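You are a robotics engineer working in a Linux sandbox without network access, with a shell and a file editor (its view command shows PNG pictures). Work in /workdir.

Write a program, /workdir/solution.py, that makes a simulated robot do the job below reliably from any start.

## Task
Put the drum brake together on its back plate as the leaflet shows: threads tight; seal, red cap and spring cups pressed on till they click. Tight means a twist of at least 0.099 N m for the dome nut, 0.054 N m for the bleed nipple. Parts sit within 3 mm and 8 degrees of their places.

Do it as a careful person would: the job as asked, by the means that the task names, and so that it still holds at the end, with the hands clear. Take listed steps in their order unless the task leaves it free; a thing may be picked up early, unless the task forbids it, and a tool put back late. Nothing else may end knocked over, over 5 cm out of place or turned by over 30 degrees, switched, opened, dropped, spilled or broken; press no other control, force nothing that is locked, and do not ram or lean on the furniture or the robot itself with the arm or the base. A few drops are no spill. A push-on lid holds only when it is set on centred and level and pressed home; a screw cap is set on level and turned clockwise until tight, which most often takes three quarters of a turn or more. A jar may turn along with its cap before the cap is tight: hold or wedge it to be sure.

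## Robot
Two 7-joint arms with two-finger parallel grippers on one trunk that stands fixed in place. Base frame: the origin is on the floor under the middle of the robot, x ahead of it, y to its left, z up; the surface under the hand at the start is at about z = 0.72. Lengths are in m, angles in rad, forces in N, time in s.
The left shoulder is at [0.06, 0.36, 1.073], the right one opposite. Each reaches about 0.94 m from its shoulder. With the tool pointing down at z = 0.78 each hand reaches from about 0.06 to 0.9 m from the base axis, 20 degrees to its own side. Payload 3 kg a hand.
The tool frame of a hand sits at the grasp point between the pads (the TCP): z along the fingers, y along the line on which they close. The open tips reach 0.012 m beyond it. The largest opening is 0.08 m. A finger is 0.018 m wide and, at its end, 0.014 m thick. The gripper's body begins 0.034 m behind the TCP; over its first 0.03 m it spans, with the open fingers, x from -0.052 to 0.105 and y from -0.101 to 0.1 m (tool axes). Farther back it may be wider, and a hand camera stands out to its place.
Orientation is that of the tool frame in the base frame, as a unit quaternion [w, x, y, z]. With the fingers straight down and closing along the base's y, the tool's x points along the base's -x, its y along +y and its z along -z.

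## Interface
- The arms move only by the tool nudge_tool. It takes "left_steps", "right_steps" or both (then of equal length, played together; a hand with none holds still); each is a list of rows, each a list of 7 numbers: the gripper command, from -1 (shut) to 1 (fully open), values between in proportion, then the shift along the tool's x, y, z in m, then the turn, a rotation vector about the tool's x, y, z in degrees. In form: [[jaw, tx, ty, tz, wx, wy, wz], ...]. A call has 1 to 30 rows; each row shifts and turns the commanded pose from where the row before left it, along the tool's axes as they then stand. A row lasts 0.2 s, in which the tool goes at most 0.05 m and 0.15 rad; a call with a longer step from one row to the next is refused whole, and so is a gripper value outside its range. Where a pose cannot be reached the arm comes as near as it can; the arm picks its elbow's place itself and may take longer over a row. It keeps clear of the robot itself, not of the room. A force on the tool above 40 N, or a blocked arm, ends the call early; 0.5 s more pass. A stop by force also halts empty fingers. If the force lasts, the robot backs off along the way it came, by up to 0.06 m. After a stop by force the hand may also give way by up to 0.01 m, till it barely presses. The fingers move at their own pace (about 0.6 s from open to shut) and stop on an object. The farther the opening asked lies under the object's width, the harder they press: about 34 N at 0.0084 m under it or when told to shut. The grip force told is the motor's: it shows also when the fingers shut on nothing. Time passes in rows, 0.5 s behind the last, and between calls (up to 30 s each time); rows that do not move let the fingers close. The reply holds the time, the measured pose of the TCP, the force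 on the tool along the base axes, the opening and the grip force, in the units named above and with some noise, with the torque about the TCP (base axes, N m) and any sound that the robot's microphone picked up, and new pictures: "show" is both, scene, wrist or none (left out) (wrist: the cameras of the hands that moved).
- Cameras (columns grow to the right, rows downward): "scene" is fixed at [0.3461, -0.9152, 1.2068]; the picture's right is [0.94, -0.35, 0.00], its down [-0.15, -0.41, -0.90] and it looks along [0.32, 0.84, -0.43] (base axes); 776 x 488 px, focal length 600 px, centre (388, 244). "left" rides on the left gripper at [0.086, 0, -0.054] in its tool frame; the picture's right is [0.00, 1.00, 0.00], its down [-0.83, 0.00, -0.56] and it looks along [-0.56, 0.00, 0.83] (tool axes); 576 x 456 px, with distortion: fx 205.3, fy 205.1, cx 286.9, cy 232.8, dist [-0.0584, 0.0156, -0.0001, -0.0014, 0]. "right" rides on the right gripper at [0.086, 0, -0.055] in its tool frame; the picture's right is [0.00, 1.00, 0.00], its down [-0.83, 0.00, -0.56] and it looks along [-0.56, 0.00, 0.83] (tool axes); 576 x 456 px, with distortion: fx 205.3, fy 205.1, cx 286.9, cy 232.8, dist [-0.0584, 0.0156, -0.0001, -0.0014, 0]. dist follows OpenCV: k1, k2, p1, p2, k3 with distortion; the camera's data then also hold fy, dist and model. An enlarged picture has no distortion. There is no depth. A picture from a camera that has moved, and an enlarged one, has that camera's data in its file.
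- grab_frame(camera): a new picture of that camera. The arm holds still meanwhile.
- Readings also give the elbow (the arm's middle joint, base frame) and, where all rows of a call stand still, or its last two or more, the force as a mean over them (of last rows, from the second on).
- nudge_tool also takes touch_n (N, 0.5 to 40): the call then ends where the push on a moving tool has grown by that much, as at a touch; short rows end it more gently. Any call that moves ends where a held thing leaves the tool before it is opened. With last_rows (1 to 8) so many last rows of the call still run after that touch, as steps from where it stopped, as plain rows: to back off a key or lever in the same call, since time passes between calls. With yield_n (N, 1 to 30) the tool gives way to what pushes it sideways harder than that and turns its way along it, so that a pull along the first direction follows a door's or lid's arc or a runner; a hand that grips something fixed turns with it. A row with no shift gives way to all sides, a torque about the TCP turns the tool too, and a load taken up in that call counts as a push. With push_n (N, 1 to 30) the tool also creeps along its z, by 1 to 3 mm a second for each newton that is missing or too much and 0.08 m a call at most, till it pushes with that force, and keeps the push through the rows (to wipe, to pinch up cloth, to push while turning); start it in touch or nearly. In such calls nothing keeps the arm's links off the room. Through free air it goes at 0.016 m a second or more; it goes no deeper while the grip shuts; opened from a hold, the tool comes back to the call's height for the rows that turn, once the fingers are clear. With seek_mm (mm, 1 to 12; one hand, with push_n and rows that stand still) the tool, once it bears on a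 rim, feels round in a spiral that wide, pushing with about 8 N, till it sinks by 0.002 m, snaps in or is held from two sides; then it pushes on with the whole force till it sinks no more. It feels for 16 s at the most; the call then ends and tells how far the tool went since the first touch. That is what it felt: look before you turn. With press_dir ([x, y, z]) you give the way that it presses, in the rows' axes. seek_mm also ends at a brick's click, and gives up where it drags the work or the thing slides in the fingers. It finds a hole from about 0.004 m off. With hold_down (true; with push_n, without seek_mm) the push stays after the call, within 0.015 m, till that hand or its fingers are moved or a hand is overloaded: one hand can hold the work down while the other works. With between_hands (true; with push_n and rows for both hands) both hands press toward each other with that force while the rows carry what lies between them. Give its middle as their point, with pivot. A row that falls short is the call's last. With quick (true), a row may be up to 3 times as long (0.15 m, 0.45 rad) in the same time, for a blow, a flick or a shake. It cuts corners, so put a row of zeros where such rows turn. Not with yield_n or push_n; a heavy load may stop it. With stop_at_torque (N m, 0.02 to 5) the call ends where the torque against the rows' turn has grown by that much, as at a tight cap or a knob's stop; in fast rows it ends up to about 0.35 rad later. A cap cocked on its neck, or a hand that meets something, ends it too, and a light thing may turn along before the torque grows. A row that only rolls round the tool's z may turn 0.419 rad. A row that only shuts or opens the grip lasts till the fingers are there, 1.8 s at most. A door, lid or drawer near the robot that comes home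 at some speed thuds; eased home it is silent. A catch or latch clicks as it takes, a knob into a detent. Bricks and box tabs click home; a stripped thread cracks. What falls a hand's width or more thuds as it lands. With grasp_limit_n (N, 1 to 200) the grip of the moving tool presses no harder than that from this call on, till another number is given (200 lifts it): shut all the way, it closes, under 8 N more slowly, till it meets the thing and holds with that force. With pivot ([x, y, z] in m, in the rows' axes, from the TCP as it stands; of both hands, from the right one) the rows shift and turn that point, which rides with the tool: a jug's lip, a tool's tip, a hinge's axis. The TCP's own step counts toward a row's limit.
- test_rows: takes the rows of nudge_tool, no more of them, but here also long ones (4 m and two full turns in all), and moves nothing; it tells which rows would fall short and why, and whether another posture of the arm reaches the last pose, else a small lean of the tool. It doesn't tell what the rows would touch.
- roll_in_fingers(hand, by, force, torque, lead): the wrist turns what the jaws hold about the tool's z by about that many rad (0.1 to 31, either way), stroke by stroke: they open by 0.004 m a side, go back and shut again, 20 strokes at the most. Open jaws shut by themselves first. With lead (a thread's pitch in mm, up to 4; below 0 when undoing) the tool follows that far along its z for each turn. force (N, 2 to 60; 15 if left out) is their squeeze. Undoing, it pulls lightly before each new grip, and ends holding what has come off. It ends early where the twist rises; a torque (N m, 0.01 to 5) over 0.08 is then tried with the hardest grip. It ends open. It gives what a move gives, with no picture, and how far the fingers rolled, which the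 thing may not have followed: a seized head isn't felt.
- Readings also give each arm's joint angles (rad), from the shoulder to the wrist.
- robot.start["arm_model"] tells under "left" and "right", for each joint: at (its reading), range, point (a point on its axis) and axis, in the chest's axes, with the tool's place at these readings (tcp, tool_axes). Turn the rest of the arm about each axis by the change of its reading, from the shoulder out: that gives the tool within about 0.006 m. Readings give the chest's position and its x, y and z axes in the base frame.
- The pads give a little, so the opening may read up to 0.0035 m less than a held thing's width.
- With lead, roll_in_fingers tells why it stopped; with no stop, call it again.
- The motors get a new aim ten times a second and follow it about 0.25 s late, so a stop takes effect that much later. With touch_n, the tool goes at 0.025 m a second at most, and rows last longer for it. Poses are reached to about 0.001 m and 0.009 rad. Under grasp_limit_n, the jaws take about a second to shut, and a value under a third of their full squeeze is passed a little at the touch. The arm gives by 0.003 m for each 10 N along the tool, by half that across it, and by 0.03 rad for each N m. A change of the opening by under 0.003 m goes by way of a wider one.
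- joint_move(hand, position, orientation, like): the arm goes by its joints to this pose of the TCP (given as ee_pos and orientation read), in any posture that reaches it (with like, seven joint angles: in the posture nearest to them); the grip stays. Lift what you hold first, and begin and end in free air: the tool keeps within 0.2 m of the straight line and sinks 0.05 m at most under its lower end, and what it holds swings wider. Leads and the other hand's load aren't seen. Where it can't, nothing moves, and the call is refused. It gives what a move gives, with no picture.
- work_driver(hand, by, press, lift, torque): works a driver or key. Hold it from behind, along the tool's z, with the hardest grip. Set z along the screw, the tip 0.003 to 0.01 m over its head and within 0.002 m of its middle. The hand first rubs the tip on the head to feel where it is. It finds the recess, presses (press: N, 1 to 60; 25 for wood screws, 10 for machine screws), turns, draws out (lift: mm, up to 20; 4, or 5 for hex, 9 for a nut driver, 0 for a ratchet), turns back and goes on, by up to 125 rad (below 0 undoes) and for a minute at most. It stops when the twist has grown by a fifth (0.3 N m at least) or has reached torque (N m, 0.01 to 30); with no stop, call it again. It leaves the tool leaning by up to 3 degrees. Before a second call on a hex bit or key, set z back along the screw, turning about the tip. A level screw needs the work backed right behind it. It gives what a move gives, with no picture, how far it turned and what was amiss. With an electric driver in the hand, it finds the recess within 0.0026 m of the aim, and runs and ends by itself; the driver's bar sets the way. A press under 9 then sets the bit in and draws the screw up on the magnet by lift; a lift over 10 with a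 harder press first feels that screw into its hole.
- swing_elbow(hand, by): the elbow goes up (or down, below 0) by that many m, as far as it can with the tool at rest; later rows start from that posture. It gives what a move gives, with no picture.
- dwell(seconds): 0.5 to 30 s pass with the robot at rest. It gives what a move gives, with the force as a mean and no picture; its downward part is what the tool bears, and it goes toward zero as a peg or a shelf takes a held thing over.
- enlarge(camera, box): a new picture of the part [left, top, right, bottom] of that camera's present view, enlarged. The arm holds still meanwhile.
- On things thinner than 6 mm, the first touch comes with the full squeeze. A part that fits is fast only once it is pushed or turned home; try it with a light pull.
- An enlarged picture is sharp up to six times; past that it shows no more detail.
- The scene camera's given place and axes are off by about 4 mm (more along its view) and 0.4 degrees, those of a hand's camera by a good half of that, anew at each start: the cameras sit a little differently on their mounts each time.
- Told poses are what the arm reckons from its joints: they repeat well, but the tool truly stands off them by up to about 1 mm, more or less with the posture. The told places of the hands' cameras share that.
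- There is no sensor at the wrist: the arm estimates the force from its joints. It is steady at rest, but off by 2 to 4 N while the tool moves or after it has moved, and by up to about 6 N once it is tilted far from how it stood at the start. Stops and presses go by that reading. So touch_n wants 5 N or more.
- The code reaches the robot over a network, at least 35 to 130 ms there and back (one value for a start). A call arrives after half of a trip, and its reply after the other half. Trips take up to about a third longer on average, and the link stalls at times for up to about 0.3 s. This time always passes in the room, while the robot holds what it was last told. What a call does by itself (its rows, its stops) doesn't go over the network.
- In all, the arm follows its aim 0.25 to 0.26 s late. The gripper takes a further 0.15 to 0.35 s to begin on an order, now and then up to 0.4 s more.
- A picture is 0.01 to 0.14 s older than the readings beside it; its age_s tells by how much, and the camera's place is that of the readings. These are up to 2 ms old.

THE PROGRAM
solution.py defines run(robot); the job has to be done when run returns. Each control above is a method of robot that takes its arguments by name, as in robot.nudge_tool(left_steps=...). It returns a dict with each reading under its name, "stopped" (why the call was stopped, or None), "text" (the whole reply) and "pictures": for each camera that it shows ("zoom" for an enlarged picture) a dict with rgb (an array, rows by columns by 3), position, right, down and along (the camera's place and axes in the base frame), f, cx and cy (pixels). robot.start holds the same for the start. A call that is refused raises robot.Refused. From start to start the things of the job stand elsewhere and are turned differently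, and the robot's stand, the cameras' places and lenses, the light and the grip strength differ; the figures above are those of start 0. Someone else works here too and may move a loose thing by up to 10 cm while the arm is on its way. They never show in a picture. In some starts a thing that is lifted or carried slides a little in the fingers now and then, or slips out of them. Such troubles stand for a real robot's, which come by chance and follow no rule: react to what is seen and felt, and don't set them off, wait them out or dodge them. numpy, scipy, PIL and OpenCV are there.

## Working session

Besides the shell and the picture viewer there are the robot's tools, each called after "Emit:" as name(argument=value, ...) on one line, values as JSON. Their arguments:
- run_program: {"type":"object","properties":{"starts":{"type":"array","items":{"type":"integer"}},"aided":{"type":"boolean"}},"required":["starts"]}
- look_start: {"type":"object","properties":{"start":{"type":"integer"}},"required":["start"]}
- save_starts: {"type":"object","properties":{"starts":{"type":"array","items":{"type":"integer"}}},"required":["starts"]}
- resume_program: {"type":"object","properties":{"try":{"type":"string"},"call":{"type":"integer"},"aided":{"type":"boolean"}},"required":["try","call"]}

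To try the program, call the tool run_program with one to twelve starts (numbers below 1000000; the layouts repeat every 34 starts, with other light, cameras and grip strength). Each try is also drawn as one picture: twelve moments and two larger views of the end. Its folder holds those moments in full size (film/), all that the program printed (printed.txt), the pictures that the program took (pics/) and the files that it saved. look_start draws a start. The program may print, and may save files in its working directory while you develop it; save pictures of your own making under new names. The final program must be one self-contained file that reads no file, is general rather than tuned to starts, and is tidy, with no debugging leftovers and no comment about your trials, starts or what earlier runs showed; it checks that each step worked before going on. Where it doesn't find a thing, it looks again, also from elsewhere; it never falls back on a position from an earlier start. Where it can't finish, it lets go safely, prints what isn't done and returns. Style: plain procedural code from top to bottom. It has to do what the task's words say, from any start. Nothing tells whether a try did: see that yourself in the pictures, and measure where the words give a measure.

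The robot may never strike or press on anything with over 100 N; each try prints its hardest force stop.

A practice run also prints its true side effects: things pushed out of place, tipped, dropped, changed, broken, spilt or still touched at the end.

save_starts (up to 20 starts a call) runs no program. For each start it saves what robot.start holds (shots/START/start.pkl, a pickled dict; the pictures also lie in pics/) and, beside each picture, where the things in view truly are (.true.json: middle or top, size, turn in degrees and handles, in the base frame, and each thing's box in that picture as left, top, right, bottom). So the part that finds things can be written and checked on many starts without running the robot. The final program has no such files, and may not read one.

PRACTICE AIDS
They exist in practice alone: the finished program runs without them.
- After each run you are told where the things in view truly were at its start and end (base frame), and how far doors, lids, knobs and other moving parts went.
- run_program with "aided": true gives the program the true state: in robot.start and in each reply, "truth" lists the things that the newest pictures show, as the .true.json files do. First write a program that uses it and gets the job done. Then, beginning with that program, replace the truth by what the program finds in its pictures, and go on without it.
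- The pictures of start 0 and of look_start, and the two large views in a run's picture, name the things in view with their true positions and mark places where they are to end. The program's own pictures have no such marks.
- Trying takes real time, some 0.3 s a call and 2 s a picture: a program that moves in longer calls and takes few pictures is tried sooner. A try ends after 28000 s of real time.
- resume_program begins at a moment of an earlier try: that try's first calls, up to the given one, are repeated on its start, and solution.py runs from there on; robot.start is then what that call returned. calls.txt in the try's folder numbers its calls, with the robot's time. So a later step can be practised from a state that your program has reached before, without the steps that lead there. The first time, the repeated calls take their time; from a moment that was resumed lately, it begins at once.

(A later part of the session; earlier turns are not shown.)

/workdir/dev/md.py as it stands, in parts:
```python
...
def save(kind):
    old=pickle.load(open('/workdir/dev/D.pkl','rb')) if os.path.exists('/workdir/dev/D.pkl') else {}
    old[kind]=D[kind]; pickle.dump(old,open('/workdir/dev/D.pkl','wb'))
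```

```bash
cd /workdir; cat dev/dv.py dev/md.py dev/tr.py | head -330; cat solution.py | head -80
```

```text
import pickle,sys,glob,json,os,time
import numpy as np, cv2
from PIL import Image
def load_src(names=None):
    g={}
    for f in sorted(glob.glob('/workdir/dev/src/*.py')):
        if names is None or os.path.basename(f)[0] in names: exec(compile(open(f).read(),f,'exec'),g)
    return g
globals().update({k:v for k,v in load_src('abc').items() if not k.startswith('__')})
a=np.radians(34.21)
MOUNT=np.eye(4); MOUNT[:3,:3]=np.array([[0,1,0],[-np.cos(a),0,-np.sin(a)],[-np.sin(a),0,np.cos(a)]]).T; MOUNT[:3,3]=85.6,0,-54.8
def ldview(f,mount=MOUNT,local=False):
    z=pickle.load(open(f,'rb'))
    Rc=np.array([z['right'],z['down'],z['along']]).T; u,s,vt=np.linalg.svd(Rc); Rc=u@vt
    T=np.eye(4)
    if z.get('hand','scene')=='scene':
        P=np.eye(4);P[:3,:3]=Rc;P[:3,3]=np.array(z['position'])*1e3
    else:
        if not local: T[:3,:3]=Rc@MOUNT[:3,:3].T; T[:3,3]=z['tool'][0]*1e3
        P=T@mount
    return dict(rgb=z['rgb'],image=developed(z['rgb']),pose=P,f=z['f'],centre=np.array([z['cx'],z['cy']])-0.5,tool=T,screens=[],hand=z.get('hand'),told=np.array(z['position'])*1e3,file=f)
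def overlay(view,items,sc=1,screens=(),gamma=1):
    im=view['rgb']
    if gamma!=1: im=(255*(im/255.)**gamma).astype(np.uint8)
    im=cv2.resize(im,None,fx=sc,fy=sc,interpolation=cv2.INTER_CUBIC)
    for body,pose in items:
        seen,c=edges_in_view(body,pose,view,[*screens,*view['screens']],most=3000)
        if len(seen)==0: continue
        px,n,_=edge_pixels(body,pose,view,seen)
        o,s=edge_peaks(view,px,n,3); m=(s*np.exp(-.5*(o/1.0)**2)).max(1)
        for p,mm in zip(px,m):
            cv2.circle(im,tuple(np.round(((p+.5)*sc-.5)*16).astype(int)),16,(0,255,0) if mm>.35 else (255,0,255),-1,cv2.LINE_AA,4)
    return im
def sheet(ims,out='/workdir/dev/m.png',cols=3,scale=1):
    h=max(i.shape[0] for i in ims);w=max(i.shape[1] for i in ims)
    M=np.zeros((h*((len(ims)+cols-1)//cols),w*cols,3),np.uint8)
    for k,i in enumerate(ims): M[h*(k//cols):h*(k//cols)+i.shape[0],w*(k%cols):w*(k%cols)+i.shape[1]]=i
    if scale!=1: M=cv2.resize(M,None,fx=scale,fy=scale,interpolation=cv2.INTER_AREA)
    Image.fromarray(M).save(out)
def ray(view,uv):
    d=np.r_[(np.array(uv,float)-view['centre'])/view['f'],1]; return view['pose'][:3,3],unit(view['pose'][:3,:3]@d)
def tri(obs):
    A=np.zeros((3,3));b=np.zeros(3)
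    for o,d in obs:
        M=np.eye(3)-np.outer(d,d);A+=M;b+=M@o
    p=np.linalg.solve(A,b); return p,[round(length(np.cross(p-o,d)),2) for o,d in obs]
def onz(view,uv,z):
    o,d=ray(view,uv); return o+d*(z-o[2])/d[2]
np.set_printoptions(precision=2,suppress=True,linewidth=170)
from scipy.spatial import cKDTree
def calib(builder,dims,free,sets,widths=(1,.6,.4,.25,.15,.1,.1),sig=1.0,viewgive=None,verbose=True):
    """sets: list of dict(pose,views,give,[arg]); joint fit of dims, poses and (optionally) per-view camera offsets"""
    dims=dict(dims); d0=dict(dims); K=len(free)
    for s in sets: s.setdefault('belief',s['pose'].copy())
    for width in widths:
        cache={}
        def get(arg):
            if arg not in cache:
                mk=lambda d: builder(d,arg) if arg is not None else builder(d)
                b=mk(dims); key=lambda b:np.c_[b['points'],b['along']*3,b['one'],b['other']]
                D=[]
                for k in free:
                    b2=mk({**dims,k:dims[k]+0.01}); dist,i=cKDTree(key(b2)).query(key(b))
                    dd=(b2['points'][i]-b['points']); dd-=b['along']*np.sum(dd*b['along'],1)[:,None]
                    dd[np.linalg.norm(dd,axis=1)>0.04]=0
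                    D.append(dd/0.01)
                cache[arg]=b,np.array(D).reshape(K,len(b['points']),3)
            return cache[arg]
        rows=[]; n=K+6*len(sets)
        for si,s in enumerate(sets):
            for v in s['views']:
                b,D=get(v.get('arg'))
                seen,c=edges_in_view(b,s['pose'],v,v['screens'],most=900)
                if len(seen)<6: continue
                px,nr,ef=edge_pixels(b,s['pose'],v,seen); scale=v['f']/project(v,s['pose'][:3,3])[1]
                o,st=edge_peaks(v,px,nr,int(min(2.5*width*scale+3,50)))
                Jd=np.einsum('knj,nj->nk',D[:,seen]@s['pose'][:3,:3].T,ef[:,:3])
                idx=np.r_[np.arange(K),K+6*si+np.arange(6)]; J=np.c_[Jd,ef]
                if viewgive is not None: idx=np.r_[idx,n+np.arange(3)]; J=np.c_[J,-ef[:,:3]]; v.setdefault('off',np.zeros(3)); n+=3
                rows.append((idx,J,o,st,scale,v,np.where(c,1,.5)))
        step=np.zeros(n)
        for it in range(3):
            A=np.zeros((n,n));g=np.zeros(n)
            for k,name in enumerate(free): A[k,k]=1/sig**2; g[k]=(d0[name]-dims[name])/sig**2
            for si,s in enumerate(sets):
                i=K+6*si+np.arange(6); A[i,i]=1/np.square(s['give']); g[i]=step_between(s['pose'],s['belief'])/np.square(s['give'])
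            for idx,J,o,st,scale,v,worth in rows:
                blur=max(width*scale,.8); votes=st*np.exp(-.5*((o-(J@step[idx])[:,None])/blur)**2); tot=votes.sum(1)+1e-9
                w=worth*tot/(tot+.15)/(.7*blur)**2*min(1,200/len(tot))
                A[np.ix_(idx,idx)]+=J.T@(J*w[:,None]); g[idx]+=J.T@(w*np.sum(votes*o,1)/tot); v['met']=votes.max(1)@worth/worth.sum()
                if viewgive is not None: i=idx[-3:]; A[i,i]+=1/viewgive**2; g[i]-=v['off']/viewgive**2
            step=np.linalg.solve(A,g)
        for k,name in enumerate(free): dims[name]+=step[k]
        for si,s in enumerate(sets): s['pose']=nudged(s['pose'],step[K+6*si:K+6*si+6])
        if viewgive is not None:
            for idx,J,o,st,scale,v,worth in rows: v['off']+=step[idx[-3:]]; v['pose']=shift(*step[idx[-3:]])@v['pose']
    sd=np.sqrt(np.diag(np.linalg.inv(A)))
    if verbose:
        print(' '.join(f'{k}={dims[k]:.2f}({sd[i]:.2f})' for i,k in enumerate(free)))
        print('met',np.array([r[5]['met'] for r in rows]))
    return dims
STARTS=[0,3,6,11,14,17,18,19]
import re
MOUNTS=pickle.load(open('/workdir/dev/mounts.pkl','rb'))
def cv(f):
    f=f if f.startswith('/') else '/workdir/runs/'+f
    s=int(re.search(r'_start(\d+)',f).group(1)); h=pickle.load(open(f,'rb')).get('hand','scene')
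    return ldview(f,MOUNTS.get((s,h),MOUNT))
from dv import *
D={};B={}
D['plate']=dict(R=98,Ri=94.5,rt=27,ru=15,c=.8,fl=21,bo=29,bt=31,br=21.2,bf=24,bh=12,bc=1,pr=2.5,pt=58,px=66,sx=21,sy=-62,s1=8,z1=35,s2=5,z2=41,s3=4,z3=47,hx=12,hy=64,hr=3.6,sc=.8,ph=0)
def plate(d):
    g=lambda *k:[d[x] for x in k]
    R,Ri,rt,ru,c,fl,bo,bt,br,bf,bh,bc,pr,pt,px,sx,sy,s1,z1,s2,z2,s3,z3,hx,hy,hr,sc,ph=d.values()
    S=[turned([(R,ru),(R,rt-c),(R-c,rt),(Ri+c,rt),(Ri,rt-c),(Ri,ru)],turn(z=ph),36),
       slab(circle(96,sides=36),ru,fl,[circle(hr,(s*hx,hy)) for s in (-1,1)]),
       turned([(bo,fl),(bo,bt-bc),(bo-bc,bt),(br+bc,bt),(br,bt-bc),(br,bf),(bh,bf),(bh,fl)],sides=32)]
    for s in (-1,1):
        S+=[turned([(pr,fl),(pr,pt-sc),(pr-sc,pt)],shift(s*px),16),
            turned([(s1,fl),(s1,z1-sc),(s1-sc,z1),(s2,z1),(s2,z2-sc),(s2-sc,z2),(s3,z2),(s3,z3-sc),(s3-sc,z3)],shift(s*sx,sy))]
    return shape(S,1.0)
B['plate']=plate
D['seal']=dict(R=21.2,h=12,c=.8,ri=17.3,fl=7,rh=13,zb=.8,rb=13.8,fo=6.5)
B['seal']=lambda d:shape([turned([(d['R']-d['c'],0),(d['R'],d['c']),(d['R'],d['h']-d['c']),(d['R']-d['c'],d['h']),(d['ri']+d['c'],d['h']),(d['ri'],d['h']-d['c']),(d['ri'],d['fo']),(d['rh'],d['fl']),(d['rh'],d['zb']),(d['rb'],0)],shift(z=-6),32)],.8)
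D['cylinder']=dict(R=13,L=22,zc=24,rb=11.8,L2=27,rb2=7,L3=31,rp=5,L4=34,pr=7.5,pt=44,c=.8,ph=3.2,bx=20,by=10,b0=7,fr=3,fx=12,c2=.9)
def cyl(d):
    R,L,zc,rb,L2,rb2,L3,rp,L4,pr,pt,c,ph,bx,by,b0,fr,fx,c2=d.values()
    half=[(R,L),(rb,L),(rb,L2),(rb2,L3),(rp,L3),(rp,L4)]
    o=shift(z=-22)
    S=[turned([(r,-z) for r,z in half[::-1]]+half,o@shift(z=zc)@turn(y=90)),
       turned([(pr,zc),(pr,pt-c),(pr-c,pt),(ph+c2,pt),(ph,pt-c2),(ph,pt-14)],o),block(-bx,bx,-by,by,b0,zc-5,at=o)]
    S+=[turned([(fr-.8,0),(fr,.8),(fr,b0)],o@shift(s*fx),16) for s in (-1,1)]
    return shape(S,.7)
B['cylinder']=cyl
D['nipple']=dict(rt=3,h0=6,h1=14,hx=6.93,rs=3.5,h=23,c=.9,hc=.9,rc=5.5)
B['nipple']=lambda d:shape([turned([(d['rt']-.6,0),(d['rt'],.6),(d['rt'],d['h0'])],shift(z=-11.5)),slab(circle(d['hx'],sides=6),d['h0'],d['h1']-d['hc'],at=shift(z=-11.5)),
     turned([(d['rc'],d['h1']-1.5),(d['rc'],d['h1']),(d['rs'],d['h1']),(d['rs'],d['h']-d['c']),(d['rs']-d['c'],d['h'])],shift(z=-11.5))],.35)
D['cap']=dict(R=6.4,h=14,h1=12,rt=4.1,c=.7)
B['cap']=lambda d:shape([turned([(d['R']-d['c'],0),(d['R'],d['c']),(d['R'],d['h1']),(d['rt'],d['h'])],shift(z=-7))],.35)
D['nut']=dict(hx=8.15,h1=10.2,hc=.9,rc=6.9,r1=6.2,h2=13,r2=5.7,h3=15.5,r3=3.3,h=17)
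B['nut']=lambda d:shape([slab(circle(d['hx'],sides=6),0,d['h1']-d['hc'],at=shift(z=-8.5)),
     turned([(d['rc'],d['h1']-1.5),(d['rc'],d['h1']),(d['r1'],d['h1']),(d['r2'],d['h2']),(d['r3'],d['h3']),(.2,d['h'])],shift(z=-8.5))],.35)
D['spring']=dict(R=6.5,ri=4.7,h=14,c=.55)
B['spring']=lambda d:shape([turned([(d['R']-d['c'],0),(d['R'],d['c']),(d['R'],d['h']-d['c']),(d['R']-d['c'],d['h']),(d['ri']+d['c'],d['h']),(d['ri'],d['h']-d['c']),(d['ri'],0)],shift(z=-7))],.35)
D['cup']=dict(R=9,h=8,c=.4,ri=7.2,fl=2,rh=3)
B['cup']=lambda d:shape([turned([(d['R']-d['c'],0),(d['R'],d['c']),(d['R'],d['h']-d['c']),(d['R']-d['c'],d['h']),(d['ri']+d['c'],d['h']),(d['ri'],d['h']-d['c']),(d['ri'],d['fl']),(d['rh'],d['fl']),(d['rh'],0)],shift(z=-4))],.4)
D['link']=dict(L=33,W=11,r1=10.5,r2=5,hx=21,hr=5.8,t=2,L2=33)
def link(d):
    L,W,r1,r2,hx,hr,t,L2=d.values()
    o=[*arc(r1,-90,0,6,(L-r1,r1-W)),*arc(r1,0,90,6,(L-r1,W-r1)),*arc(r2,90,180,6,(r2-L2,W-r2)),*arc(r2,180,270,6,(r2-L2,r2-W))]
    return shape([slab(o,-t,t,[circle(hr,(s*hx,0)) for s in (-1,1)])],.6)
B['link']=link
W=[(44.4,-67.3),(23.7,-75.3),(12.1,-73),(7.7,-63.6),(11.3,-53.4),(35.3,-37.9),(49.5,-15.4),(49.7,14),(35.6,38.1),(35.1,70.8)]
D['shoe']=dict(r0=78.3,r1=80.3,r2=84.3,a0=-47.5,a1=55,b0=-45.9,b1=53,h=15,h2=14.5,t=1.5,r_a=5.7,r_p=3.2,r_s=3.2,sx=52,sy=34.5,px=66,py=0,rw=79.5,**{f'{c}{i}':W[i][k] for i in range(10) for k,c in enumerate('XY')})
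def shoe(d):
    o=shift(-46,2)
    web=[(d[f'X{i}'],d[f'Y{i}']) for i in range(10)]+list(arc(d['rw'],d['a1'],d['a0'],14))
    return shape([slab(web,-d['t'],d['t'],[circle(d['r_a'],(21,-63)),circle(d['r_p'],(d['px'],d['py'])),circle(d['r_s'],(d['sx'],d['sy']))],o),
      slab([*arc(d['r0'],d['a0'],d['a1'],20),*arc(d['r1'],d['a1'],d['a0'],20)],-d['h'],d['h'],at=o),
      slab([*arc(d['r1'],d['b0'],d['b1'],20),*arc(d['r2'],d['b1'],d['b0'],20)],-d['h2'],d['h2'],at=o)],1.0)
B['shoe']=shoe
D['strut']=dict(r=5,L=44,wr=9.5,wt=2,t0=42,t1=60,tw=6,tz0=-6,tz1=-2,pr=2.6,px=52,pz=-13,wx=0)
def strut(d):
    r,L,wr,wt,t0,t1,tw,tz0,tz1,pr,px,pz,wx=d.values()
    S=[turned([(r,-L),(r,L)],turn(y=90)),turned([(wr,wx-wt),(wr,wx+wt)],turn(y=90))]
    for s in (0,180): S+=[block(t0,t1,-tw,tw,tz0,tz1,at=turn(z=s)),turned([(pr-.7,pz),(pr,pz+.7),(pr,tz0)],turn(z=s)@shift(px),16)]
    return shape(S,.7)
B['strut']=strut
NAMES={'plate':'brakebackplate','seal':'hubseal','cylinder':'wheelcylinder','nipple':'bleednipple','cap':'dustcap','nut':'domenut','spring':'steadyspring','cup':'springcup','link':'anchorlink','shoe':'brakeshoe','strut':'adjusterstrut'}
OLD={'seal':('seal',14),'cylinder':('cyl',7),'nipple':('nip',12),'cap':('cap',13),'nut':('nut',8),'spring':('spring',4),'cup':('cup',9),'link':('link',6),'strut':('strut',5),'shoe':('shoeB',3)}
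def tpose(kind,t,sign=1):
    c=np.array(t['centre'])*1e3
    if kind=='plate': c[2]=720
    P=shift(*c)@turn(z=t['yaw'])@turn(x=sign*t['tilt'])
    if kind=='strut': P=P@shift(z=1.5)
    return P
def sets_of(kind):
    out=[]
    T0=pickle.load(open('/workdir/runs/010_start0/start.pkl','rb'))['truth']
    for s in STARTS:
        for f in sorted(glob.glob(f'/workdir/runs/010_start{s}/cu_{NAMES[kind]}_*_0.pkl')):
            t,later=pickle.load(open(f[:-5]+'1.truth','rb'))
            cand=[u for u in later if u['name']==t['name']]
            if not cand or min(length(np.subtract(u['centre'],t['centre'])) for u in cand)>.003: continue
            V=[cv(f),cv(f[:-5]+'1.pkl')]
            if s==0 and kind=='plate': V=[cv(f'003_start0/plate{i}.pkl') for i in range(5)]+[cv('003_start0/z6.pkl')]+V
            if s==0 and kind in OLD and T0[OLD[kind][1]]==t: V=[cv(g) for g in sorted(glob.glob(f'/workdir/runs/004_start0/{OLD[kind][0]}?.pkl'))]+V
            out.append(dict(start=s,truth=t,views=V,pose=tpose(kind,t)))
    if kind=='seal': out.insert(0,dict(start=0,truth=T0[14],views=[cv(f'004_start0/seal{i}.pkl') for i in range(3)],pose=tpose(kind,T0[14])))
    return out
def crop(v,im,P,r,sc,size=384):
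    px,dp=project(v,P[:3,3]); h=r*v['f']/dp*sc; c=(px+.5)*sc
    M=np.array([[size/2/h,0,size/2-c[0]*size/2/h],[0,size/2/h,size/2-c[1]*size/2/h]])
    return cv2.warpAffine(im,M,(size,size),flags=cv2.INTER_AREA)
def show(b,s,v,size=384):
    r=b['radius']*1.08; sc=size/2/(r*v['f']/project(v,s['pose'][:3,3])[1])
    return crop(v,overlay(v,[(b,s['pose'])],sc=sc,gamma=.7),s['pose'],r,sc,size)
if os.path.exists('/workdir/dev/D.pkl'):
    for k,v in pickle.load(open('/workdir/dev/D.pkl','rb')).items():
        if k in D: D[k].update({a:b for a,b in v.items() if a in D[k]})
def save(kind):
    old=pickle.load(open('/workdir/dev/D.pkl','rb')) if os.path.exists('/workdir/dev/D.pkl') else {}
    old[kind]=D[kind]; pickle.dump(old,open('/workdir/dev/D.pkl','wb'))
import json,pickle
def truth(s):
    T={}
    for c in ('scene','left','right'):
        j=json.load(open(f'/workdir/shots/{s}/pics/000_{c}.true.json'))
        if isinstance(j,list): j=j[0]
        for t in j['things']:
            T[(t['name'],tuple(t['centre']))]=t
    return [T[k] for k in sorted(T)]
import sys; sys.path.insert(0,'/workdir/dev')
from dl import *
import json
def run(robot):
    d=D(robot)
    T=[t for t in robot.start['truth']]
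    pickle.dump(robot.start,open('start.pkl','wb'))
    park={'left':[0.38,0.5,1.0],'right':[0.38,-0.5,1.0]}
    def mv(h,p,R):
        for k in range(3):
            r=d.move(h,p,R,v=False)
            if np.linalg.norm(d.pose(h)[0]-p)<0.004: return True
            print('short',h,p,[l for l in r['text'].split('\n') if 'short' in l or 'row' in l])
        return False
    for h in park:
        mv(h,park[h],down(0))
    for h,ys in (('left',[0.44,0.22]),('right',[-0.42,-0.21,0])):
        p,R=d.pose(h)
        d.zoom(h,p+R@np.array([0,0.047,0]),0.05,f'fing_{h}_0')
        d.zoom(h,p+R@np.array([0,-0.047,0]),0.05,f'fing_{h}_1')
        w0=d.last[h+'_grip_width']
        d.grip(h,0.0)
        d.zoom(h,p,0.05,f'fing_{h}_2')
        json.dump([w0,d.last[h+'_grip_width']],open(f'fing_{h}.json','w'))
        d.grip(h,0.08)
        for i,y in enumerate(ys):
            for x in [0.43,0.62,0.81][::(-1)**i]:
                mv(h,np.array([x-0.074,y,0.965]),down(0))
                d.zoom(h,[x,y,0.72],0.28,f'sv_{x}_{y}')
        for k,t in enumerate(T):
            c=np.array(t['centre']); n=t['name'].replace(' ','')
            left=n in('brakeshoe','adjusterstrut','shoeboard') or (c[1]>0.1 and n!='brakebackplate')
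            if left!=(h=='left'): continue
            sh=np.array([0.06,0.36 if left else -0.36]); v=c[:2]-sh; r=np.linalg.norm(v); az=np.degrees(np.arctan2(v[1],v[0]))
            size=max(t['size'])*1.25+0.03
            for j,(dy,hh) in enumerate(((-25,0.09),(35,0.06))):
                if size>0.2: hh+=0.07
                tcp=c+[0,0,hh]; tcp[2]=max(tcp[2],0.80)
                if r>0.76: tcp[:2]-=v/r*(r-0.76)
                if j==0: mv(h,np.r_[d.pose(h)[0][:2],0.86],d.pose(h)[1]); mv(h,np.r_[tcp[:2],max(0.86,tcp[2])],down(az+dy))
                mv(h,tcp,down(az+dy))
                d.zoom(h,c,size,f'cu_{n}_{k}_{j}')
                pickle.dump((t,d.last.get('truth')),open(f'cu_{n}_{k}_{j}.truth','wb'))
        mv(h,np.r_[d.pose(h)[0][:2],0.95],d.pose(h)[1])
        mv(h,park[h],down(0))
```

View /workdir/start0/pics/000_scene.png

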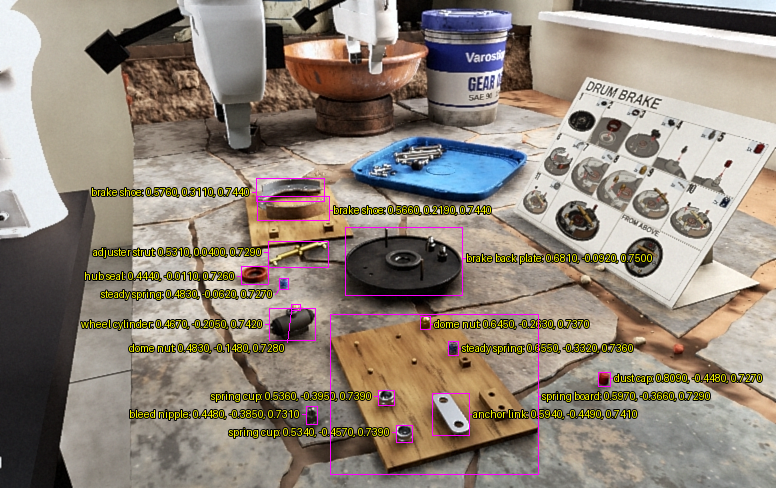

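```bash
cd /workdir; ls start0 start0/pics shots/0 shots/0/pics runs; python3 -c "
import json
d=json.load(open('shots/0/pics/000_scene.true.json'))
print(type(d))
print(json.dumps(d)[:5000])
"
```

```text
runs:
002_start0
003_start0
004_start0
005_start0
006_start0
007_start0
008_start0
009_start0
010_start0
010_start11
010_start14
010_start17
010_start18
010_start19
010_start3
010_start6

shots/0:
pics
start.pkl

shots/0/pics:
000_left.json
000_left.png
000_left.true.json
000_right.json
000_right.png
000_right.true.json
000_scene.json
000_scene.png
000_scene.true.json

start0:
pics

start0/pics:
000_left.json
000_left.png
000_right.json
000_right.png
000_scene.json
000_scene.png
<class 'dict'>
{"time_s": 0.0, "things": [{"name": "brake back plate", "centre": [0.681, -0.092, 0.75], "size": [0.196, 0.196, 0.06], "yaw": 95.0, "tilt": 0, "foot_top_z": [0.72, 0.78], "box": [345, 227, 462, 295]}, {"name": "brake shoe", "centre": [0.576, 0.311, 0.744], "size": [0.078, 0.148, 0.03], "yaw": 84.0, "tilt": 180, "foot_top_z": [0.729, 0.759], "box": [256, 178, 324, 201]}, {"name": "steady spring", "centre": [0.655, -0.332, 0.736], "size": [0.013, 0.013, 0.014], "yaw": -26.0, "tilt": 0, "foot_top_z": [0.729, 0.743], "box": [448, 341, 458, 355]}, {"name": "brake shoe", "centre": [0.566, 0.219, 0.744], "size": [0.078, 0.148, 0.03], "yaw": -96.0, "tilt": 0, "foot_top_z": [0.729, 0.759], "box": [257, 196, 329, 220]}, {"name": "steady spring", "centre": [0.483, -0.062, 0.727], "size": [0.013, 0.013, 0.014], "yaw": -6.0, "tilt": 0, "foot_top_z": [0.72, 0.734], "box": [279, 278, 288, 289]}, {"name": "adjuster strut", "centre": [0.531, 0.04, 0.729], "size": [0.12, 0.02, 0.023], "yaw": 19.0, "tilt": 50, "foot_top_z": [0.714, 0.744], "box": [268, 241, 328, 267]}, {"name": "anchor link", "centre":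 [0.594, -0.449, 0.741], "size": [0.066, 0.022, 0.004], "yaw": -92.0, "tilt": 0, "foot_top_z": [0.739, 0.743], "box": [432, 393, 469, 435]}, {"name": "wheel cylinder", "centre": [0.467, -0.205, 0.742], "size": [0.068, 0.026, 0.044], "yaw": -165.0, "tilt": 0, "foot_top_z": [0.72, 0.764], "box": [269, 308, 315, 340]}, {"name": "dome nut", "centre": [0.483, -0.148, 0.728], "size": [0.016, 0.014, 0.017], "yaw": 121.0, "tilt": 0, "foot_top_z": [0.72, 0.737], "box": [291, 304, 300, 310]}, {"name": "spring cup", "centre": [0.536, -0.395, 0.739], "size": [0.018, 0.018, 0.008], "yaw": -92.0, "tilt": 0, "foot_top_z": [0.735, 0.743], "box": [378, 390, 394, 405]}, {"name": "dome nut", "centre": [0.645, -0.263, 0.737], "size": [0.016, 0.014, 0.017], "yaw": 8.0, "tilt": 0, "foot_top_z": [0.729, 0.746], "box": [420, 316, 430, 329]}, {"name": "spring cup", "centre": [0.534, -0.457, 0.739], "size": [0.018, 0.018, 0.008], "yaw": -92.0, "tilt": 0, "foot_top_z": [0.735, 0.743], "box": [396, 425, 412, 442]}, {"name": "bleed nipple", "centre": [0.448, -0.385, 0.731], "size": [0.014, 0.012, 0.023], "yaw": -38.0, "tilt": 0, "foot_top_z": [0.72, 0.743], "box": [306, 406, 317, 424]}, {"name": "dust cap", "centre": [0.809, -0.448, 0.727], "size": [0.013, 0.013, 0.014], "yaw": -2.0, "tilt": 0, "foot_top_z": [0.72, 0.734], "box": [598, 372, 610, 386]}, {"name": "hub seal", "centre": [0.444, -0.011, 0.726], "size": [0.043, 0.042, 0.012], "yaw": 166.0, "tilt": 0, "foot_top_z": [0.72, 0.732], "box": [241, 266, 268, 284]}, {"name": "spring board", "centre": [0.597, -0.366, 0.729], "size": [0.25, 0.18, 0.019], "yaw": -92.0, "tilt": 0, "foot_top_z": [0.72, 0.739], "box": [330, 314, 538, 474]}]}
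```

```bash
cd /workdir; ls runs/002_start0 runs/002_start0/pics runs/003_start0 | head -100; cat dev/dl.py
```

```text
runs/002_start0:
calls.txt
film
film.png
pics
printed.txt
solution.py
z0.png
z1.png
z2.png
z3.png
z4.png
z5.png
z6.png
z7.png

runs/002_start0/pics:
000_left.json
000_left.png
000_right.json
000_right.png
000_scene.json
000_scene.png
001_zoom.json
001_zoom.png
002_zoom.json
002_zoom.png
003_zoom.json
003_zoom.png
004_zoom.json
004_zoom.png
005_zoom.json
005_zoom.png
006_zoom.json
006_zoom.png
007_zoom.json
007_zoom.png
008_zoom.json
008_zoom.png

runs/003_start0:
calls.txt
f0.pkl
f0.png
film
film.png
pics
plate0.pkl
plate0.png
plate1.pkl
plate1.png
plate2.pkl
plate2.png
plate3.pkl
plate3.png
plate4.pkl
plate4.png
printed.txt
solution.py
z6.pkl
z6.png
import numpy as np, pickle, time
from scipy.spatial.transform import Rotation as Rot
from PIL import Image
def qR(q): return Rot.from_quat([q[1],q[2],q[3],q[0]]).as_matrix()
def Rq(R):
    q=Rot.from_matrix(R).as_quat(); return [q[3],q[0],q[1],q[2]]
def rz(a): return Rot.from_euler('z',a,degrees=True).as_matrix()
def ry(a): return Rot.from_euler('y',a,degrees=True).as_matrix()
def rx(a): return Rot.from_euler('x',a,degrees=True).as_matrix()
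DOWN=np.diag([-1.,1,-1])
def down(yaw,tilt=0): return rz(yaw)@DOWN@ry(tilt)
class D:
    def __init__(s,robot):
        s.r=robot; s.last=robot.start; s.jaw={'left':1,'right':1}; s.n=0; s.pics={}
    def pose(s,h): return np.array(s.last[h+'_ee_pos']),qR(s.last[h+'_orientation'])
    def call(s,name,**k):
        t=time.time()
        r=getattr(s.r,name)(**k)
        if 'left_ee_pos' in r or 'right_ee_pos' in r: s.last={**s.last,**r}
        s.dt=time.time()-t
        return r
    def rows(s,h,p,R,step=0.045,n=None):
        p0,R0=s.pose(h)
        rv=Rot.from_matrix(R0.T@R).as_rotvec()
        if n is None: n=max(1,int(np.ceil(max(np.linalg.norm(p-p0)/step,np.linalg.norm(rv)/0.14))))
        rows=[];Rc=R0
        for i in range(n):
            rows.append([s.jaw[h],*(Rc.T@(p-p0)/n),*np.degrees(rv/n)])
            Rc=Rc@Rot.from_rotvec(rv/n).as_matrix()
        return [[float(x) for x in r] for r in rows]
    def move(s,h,p,R=None,step=0.045,n=None,v=True,**k):
        if R is None: R=s.pose(h)[1]
        p=np.array(p,float)
        rows=s.rows(h,p,R,step,n)
        for i in range(0,len(rows),30):
            r=s.call('nudge_tool',**{h+'_steps':rows[i:i+30]},**k)
            if r['stopped']: break
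        p1,R1=s.pose(h)
        if v: print('move',h,np.round(p,4),'err mm',np.round((p1-p)*1e3,2),'deg',np.round(np.degrees(Rot.from_matrix(R1@R.T).as_rotvec()),2),'F',r.get(h+'_force'),r['stopped'],'t',r['time'],'wall %.1f'%s.dt)
        return r
    def grip(s,h,w,**k):
        s.jaw[h]=float(np.clip(w/0.04-1,-1,1))
        r=s.call('nudge_tool',**{h+'_steps':[[s.jaw[h],0,0,0,0,0,0]]},**k)
        print('grip',h,w,'->',r[h+'_grip_width'],r[h+'_gripper_force'],r['stopped'],'t',r['time'])
        return r
    def cam(s,h):
        c=s.r.start['pictures'].get(h) if 'pictures' in s.r.start else None
        p,R=s.pose(h)
        Rc=np.array([[0,1,0],[-0.8274,0,-0.5616],[-0.5616,0,0.8274]]).T
        return p+R@np.array([0.086,0,-0.0545]),R@Rc
    def zoom(s,h,P,size,name):
        if h=='scene':
            c=s.sc; o=np.array(c['position']); R=np.array([c['right'],c['down'],c['along']]).T; f=c['f'];cx,cy=388,244;k=(0,0);W,H=776,488
        else:
            o,R=s.cam(h); f=205.3;cx,cy=286.9,232.8;k=(-0.0584,0.0156);W,H=576,456
        q=R.T@(np.array(P)-o); x=q[:2]/q[2]; r2=x@x; x=x*(1+k[0]*r2+k[1]*r2*r2)
        u,v=cx+f*x[0],cy+f*x[1]; hw=max(f*size/2/q[2],W/12*0.6); hh=hw*H/W
        hw=min(hw,W/2);hh=min(hh,H/2)
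        u=np.clip(u,hw,W-hw);v=np.clip(v,hh,H-hh)
        r=s.call('enlarge',camera=h,box=[int(u-hw),int(v-hh),int(u+hw),int(v+hh)])
        z=r['pictures']['zoom']; s.save(z,name,h); return z
    def frame(s,h,name):
        r=s.call('grab_frame',camera=h); z=r['pictures'][h]; s.save(z,name,h); return z
    def save(s,z,name,h):
        Image.fromarray(z['rgb']).save(name+'.png')
        z=dict(z); z['hand']=h
        if h!='scene': z['tool']=s.pose(h)
        pickle.dump(z,open(name+'.pkl','wb'))
    def aim(s,h,P,dist,yaw,elev=56):
        R=down(yaw,56-elev)
        R=down(yaw,elev-56)
        al=R@np.array([-0.5616,0,0.8274])
        return s.move(h,np.array(P)-al*dist-R@np.array([0.086,0,-0.0545]),R)
```

```bash
cd /workdir; python3 -c "
from PIL import Image
ims=[Image.open(f'runs/002_start0/z{i}.png') for i in range(8)]
print([i.size for i in ims])
W,H=776,488
M=Image.new('RGB',(W*2,H*3))
for k in range(6): M.paste(ims[k].resize((W,H)),(W*(k%2),H*(k//2)))
M.save('dev/m.png')
"; cat runs/002_start0/solution.py | head -40
```

```text
[(776, 488), (776, 488), (776, 488), (776, 488), (776, 488), (776, 488), (776, 488), (776, 488)]
import numpy as np, pickle
from PIL import Image
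def run(robot):
    print({k:(v if k not in('pictures',) else None) for k,v in robot.start.items()})
    boxes=[[510,70,776,320],[550,90,680,180],[640,110,770,210],[530,130,660,215],[620,160,750,245],[515,180,620,250],[600,210,700,290],[340,215,470,300]]
    for i,b in enumerate(boxes):
        r=robot.enlarge(camera='scene',box=b)
        print(r['text'])
        Image.fromarray(r['pictures']['zoom']['rgb']).save(f'z{i}.png')
```

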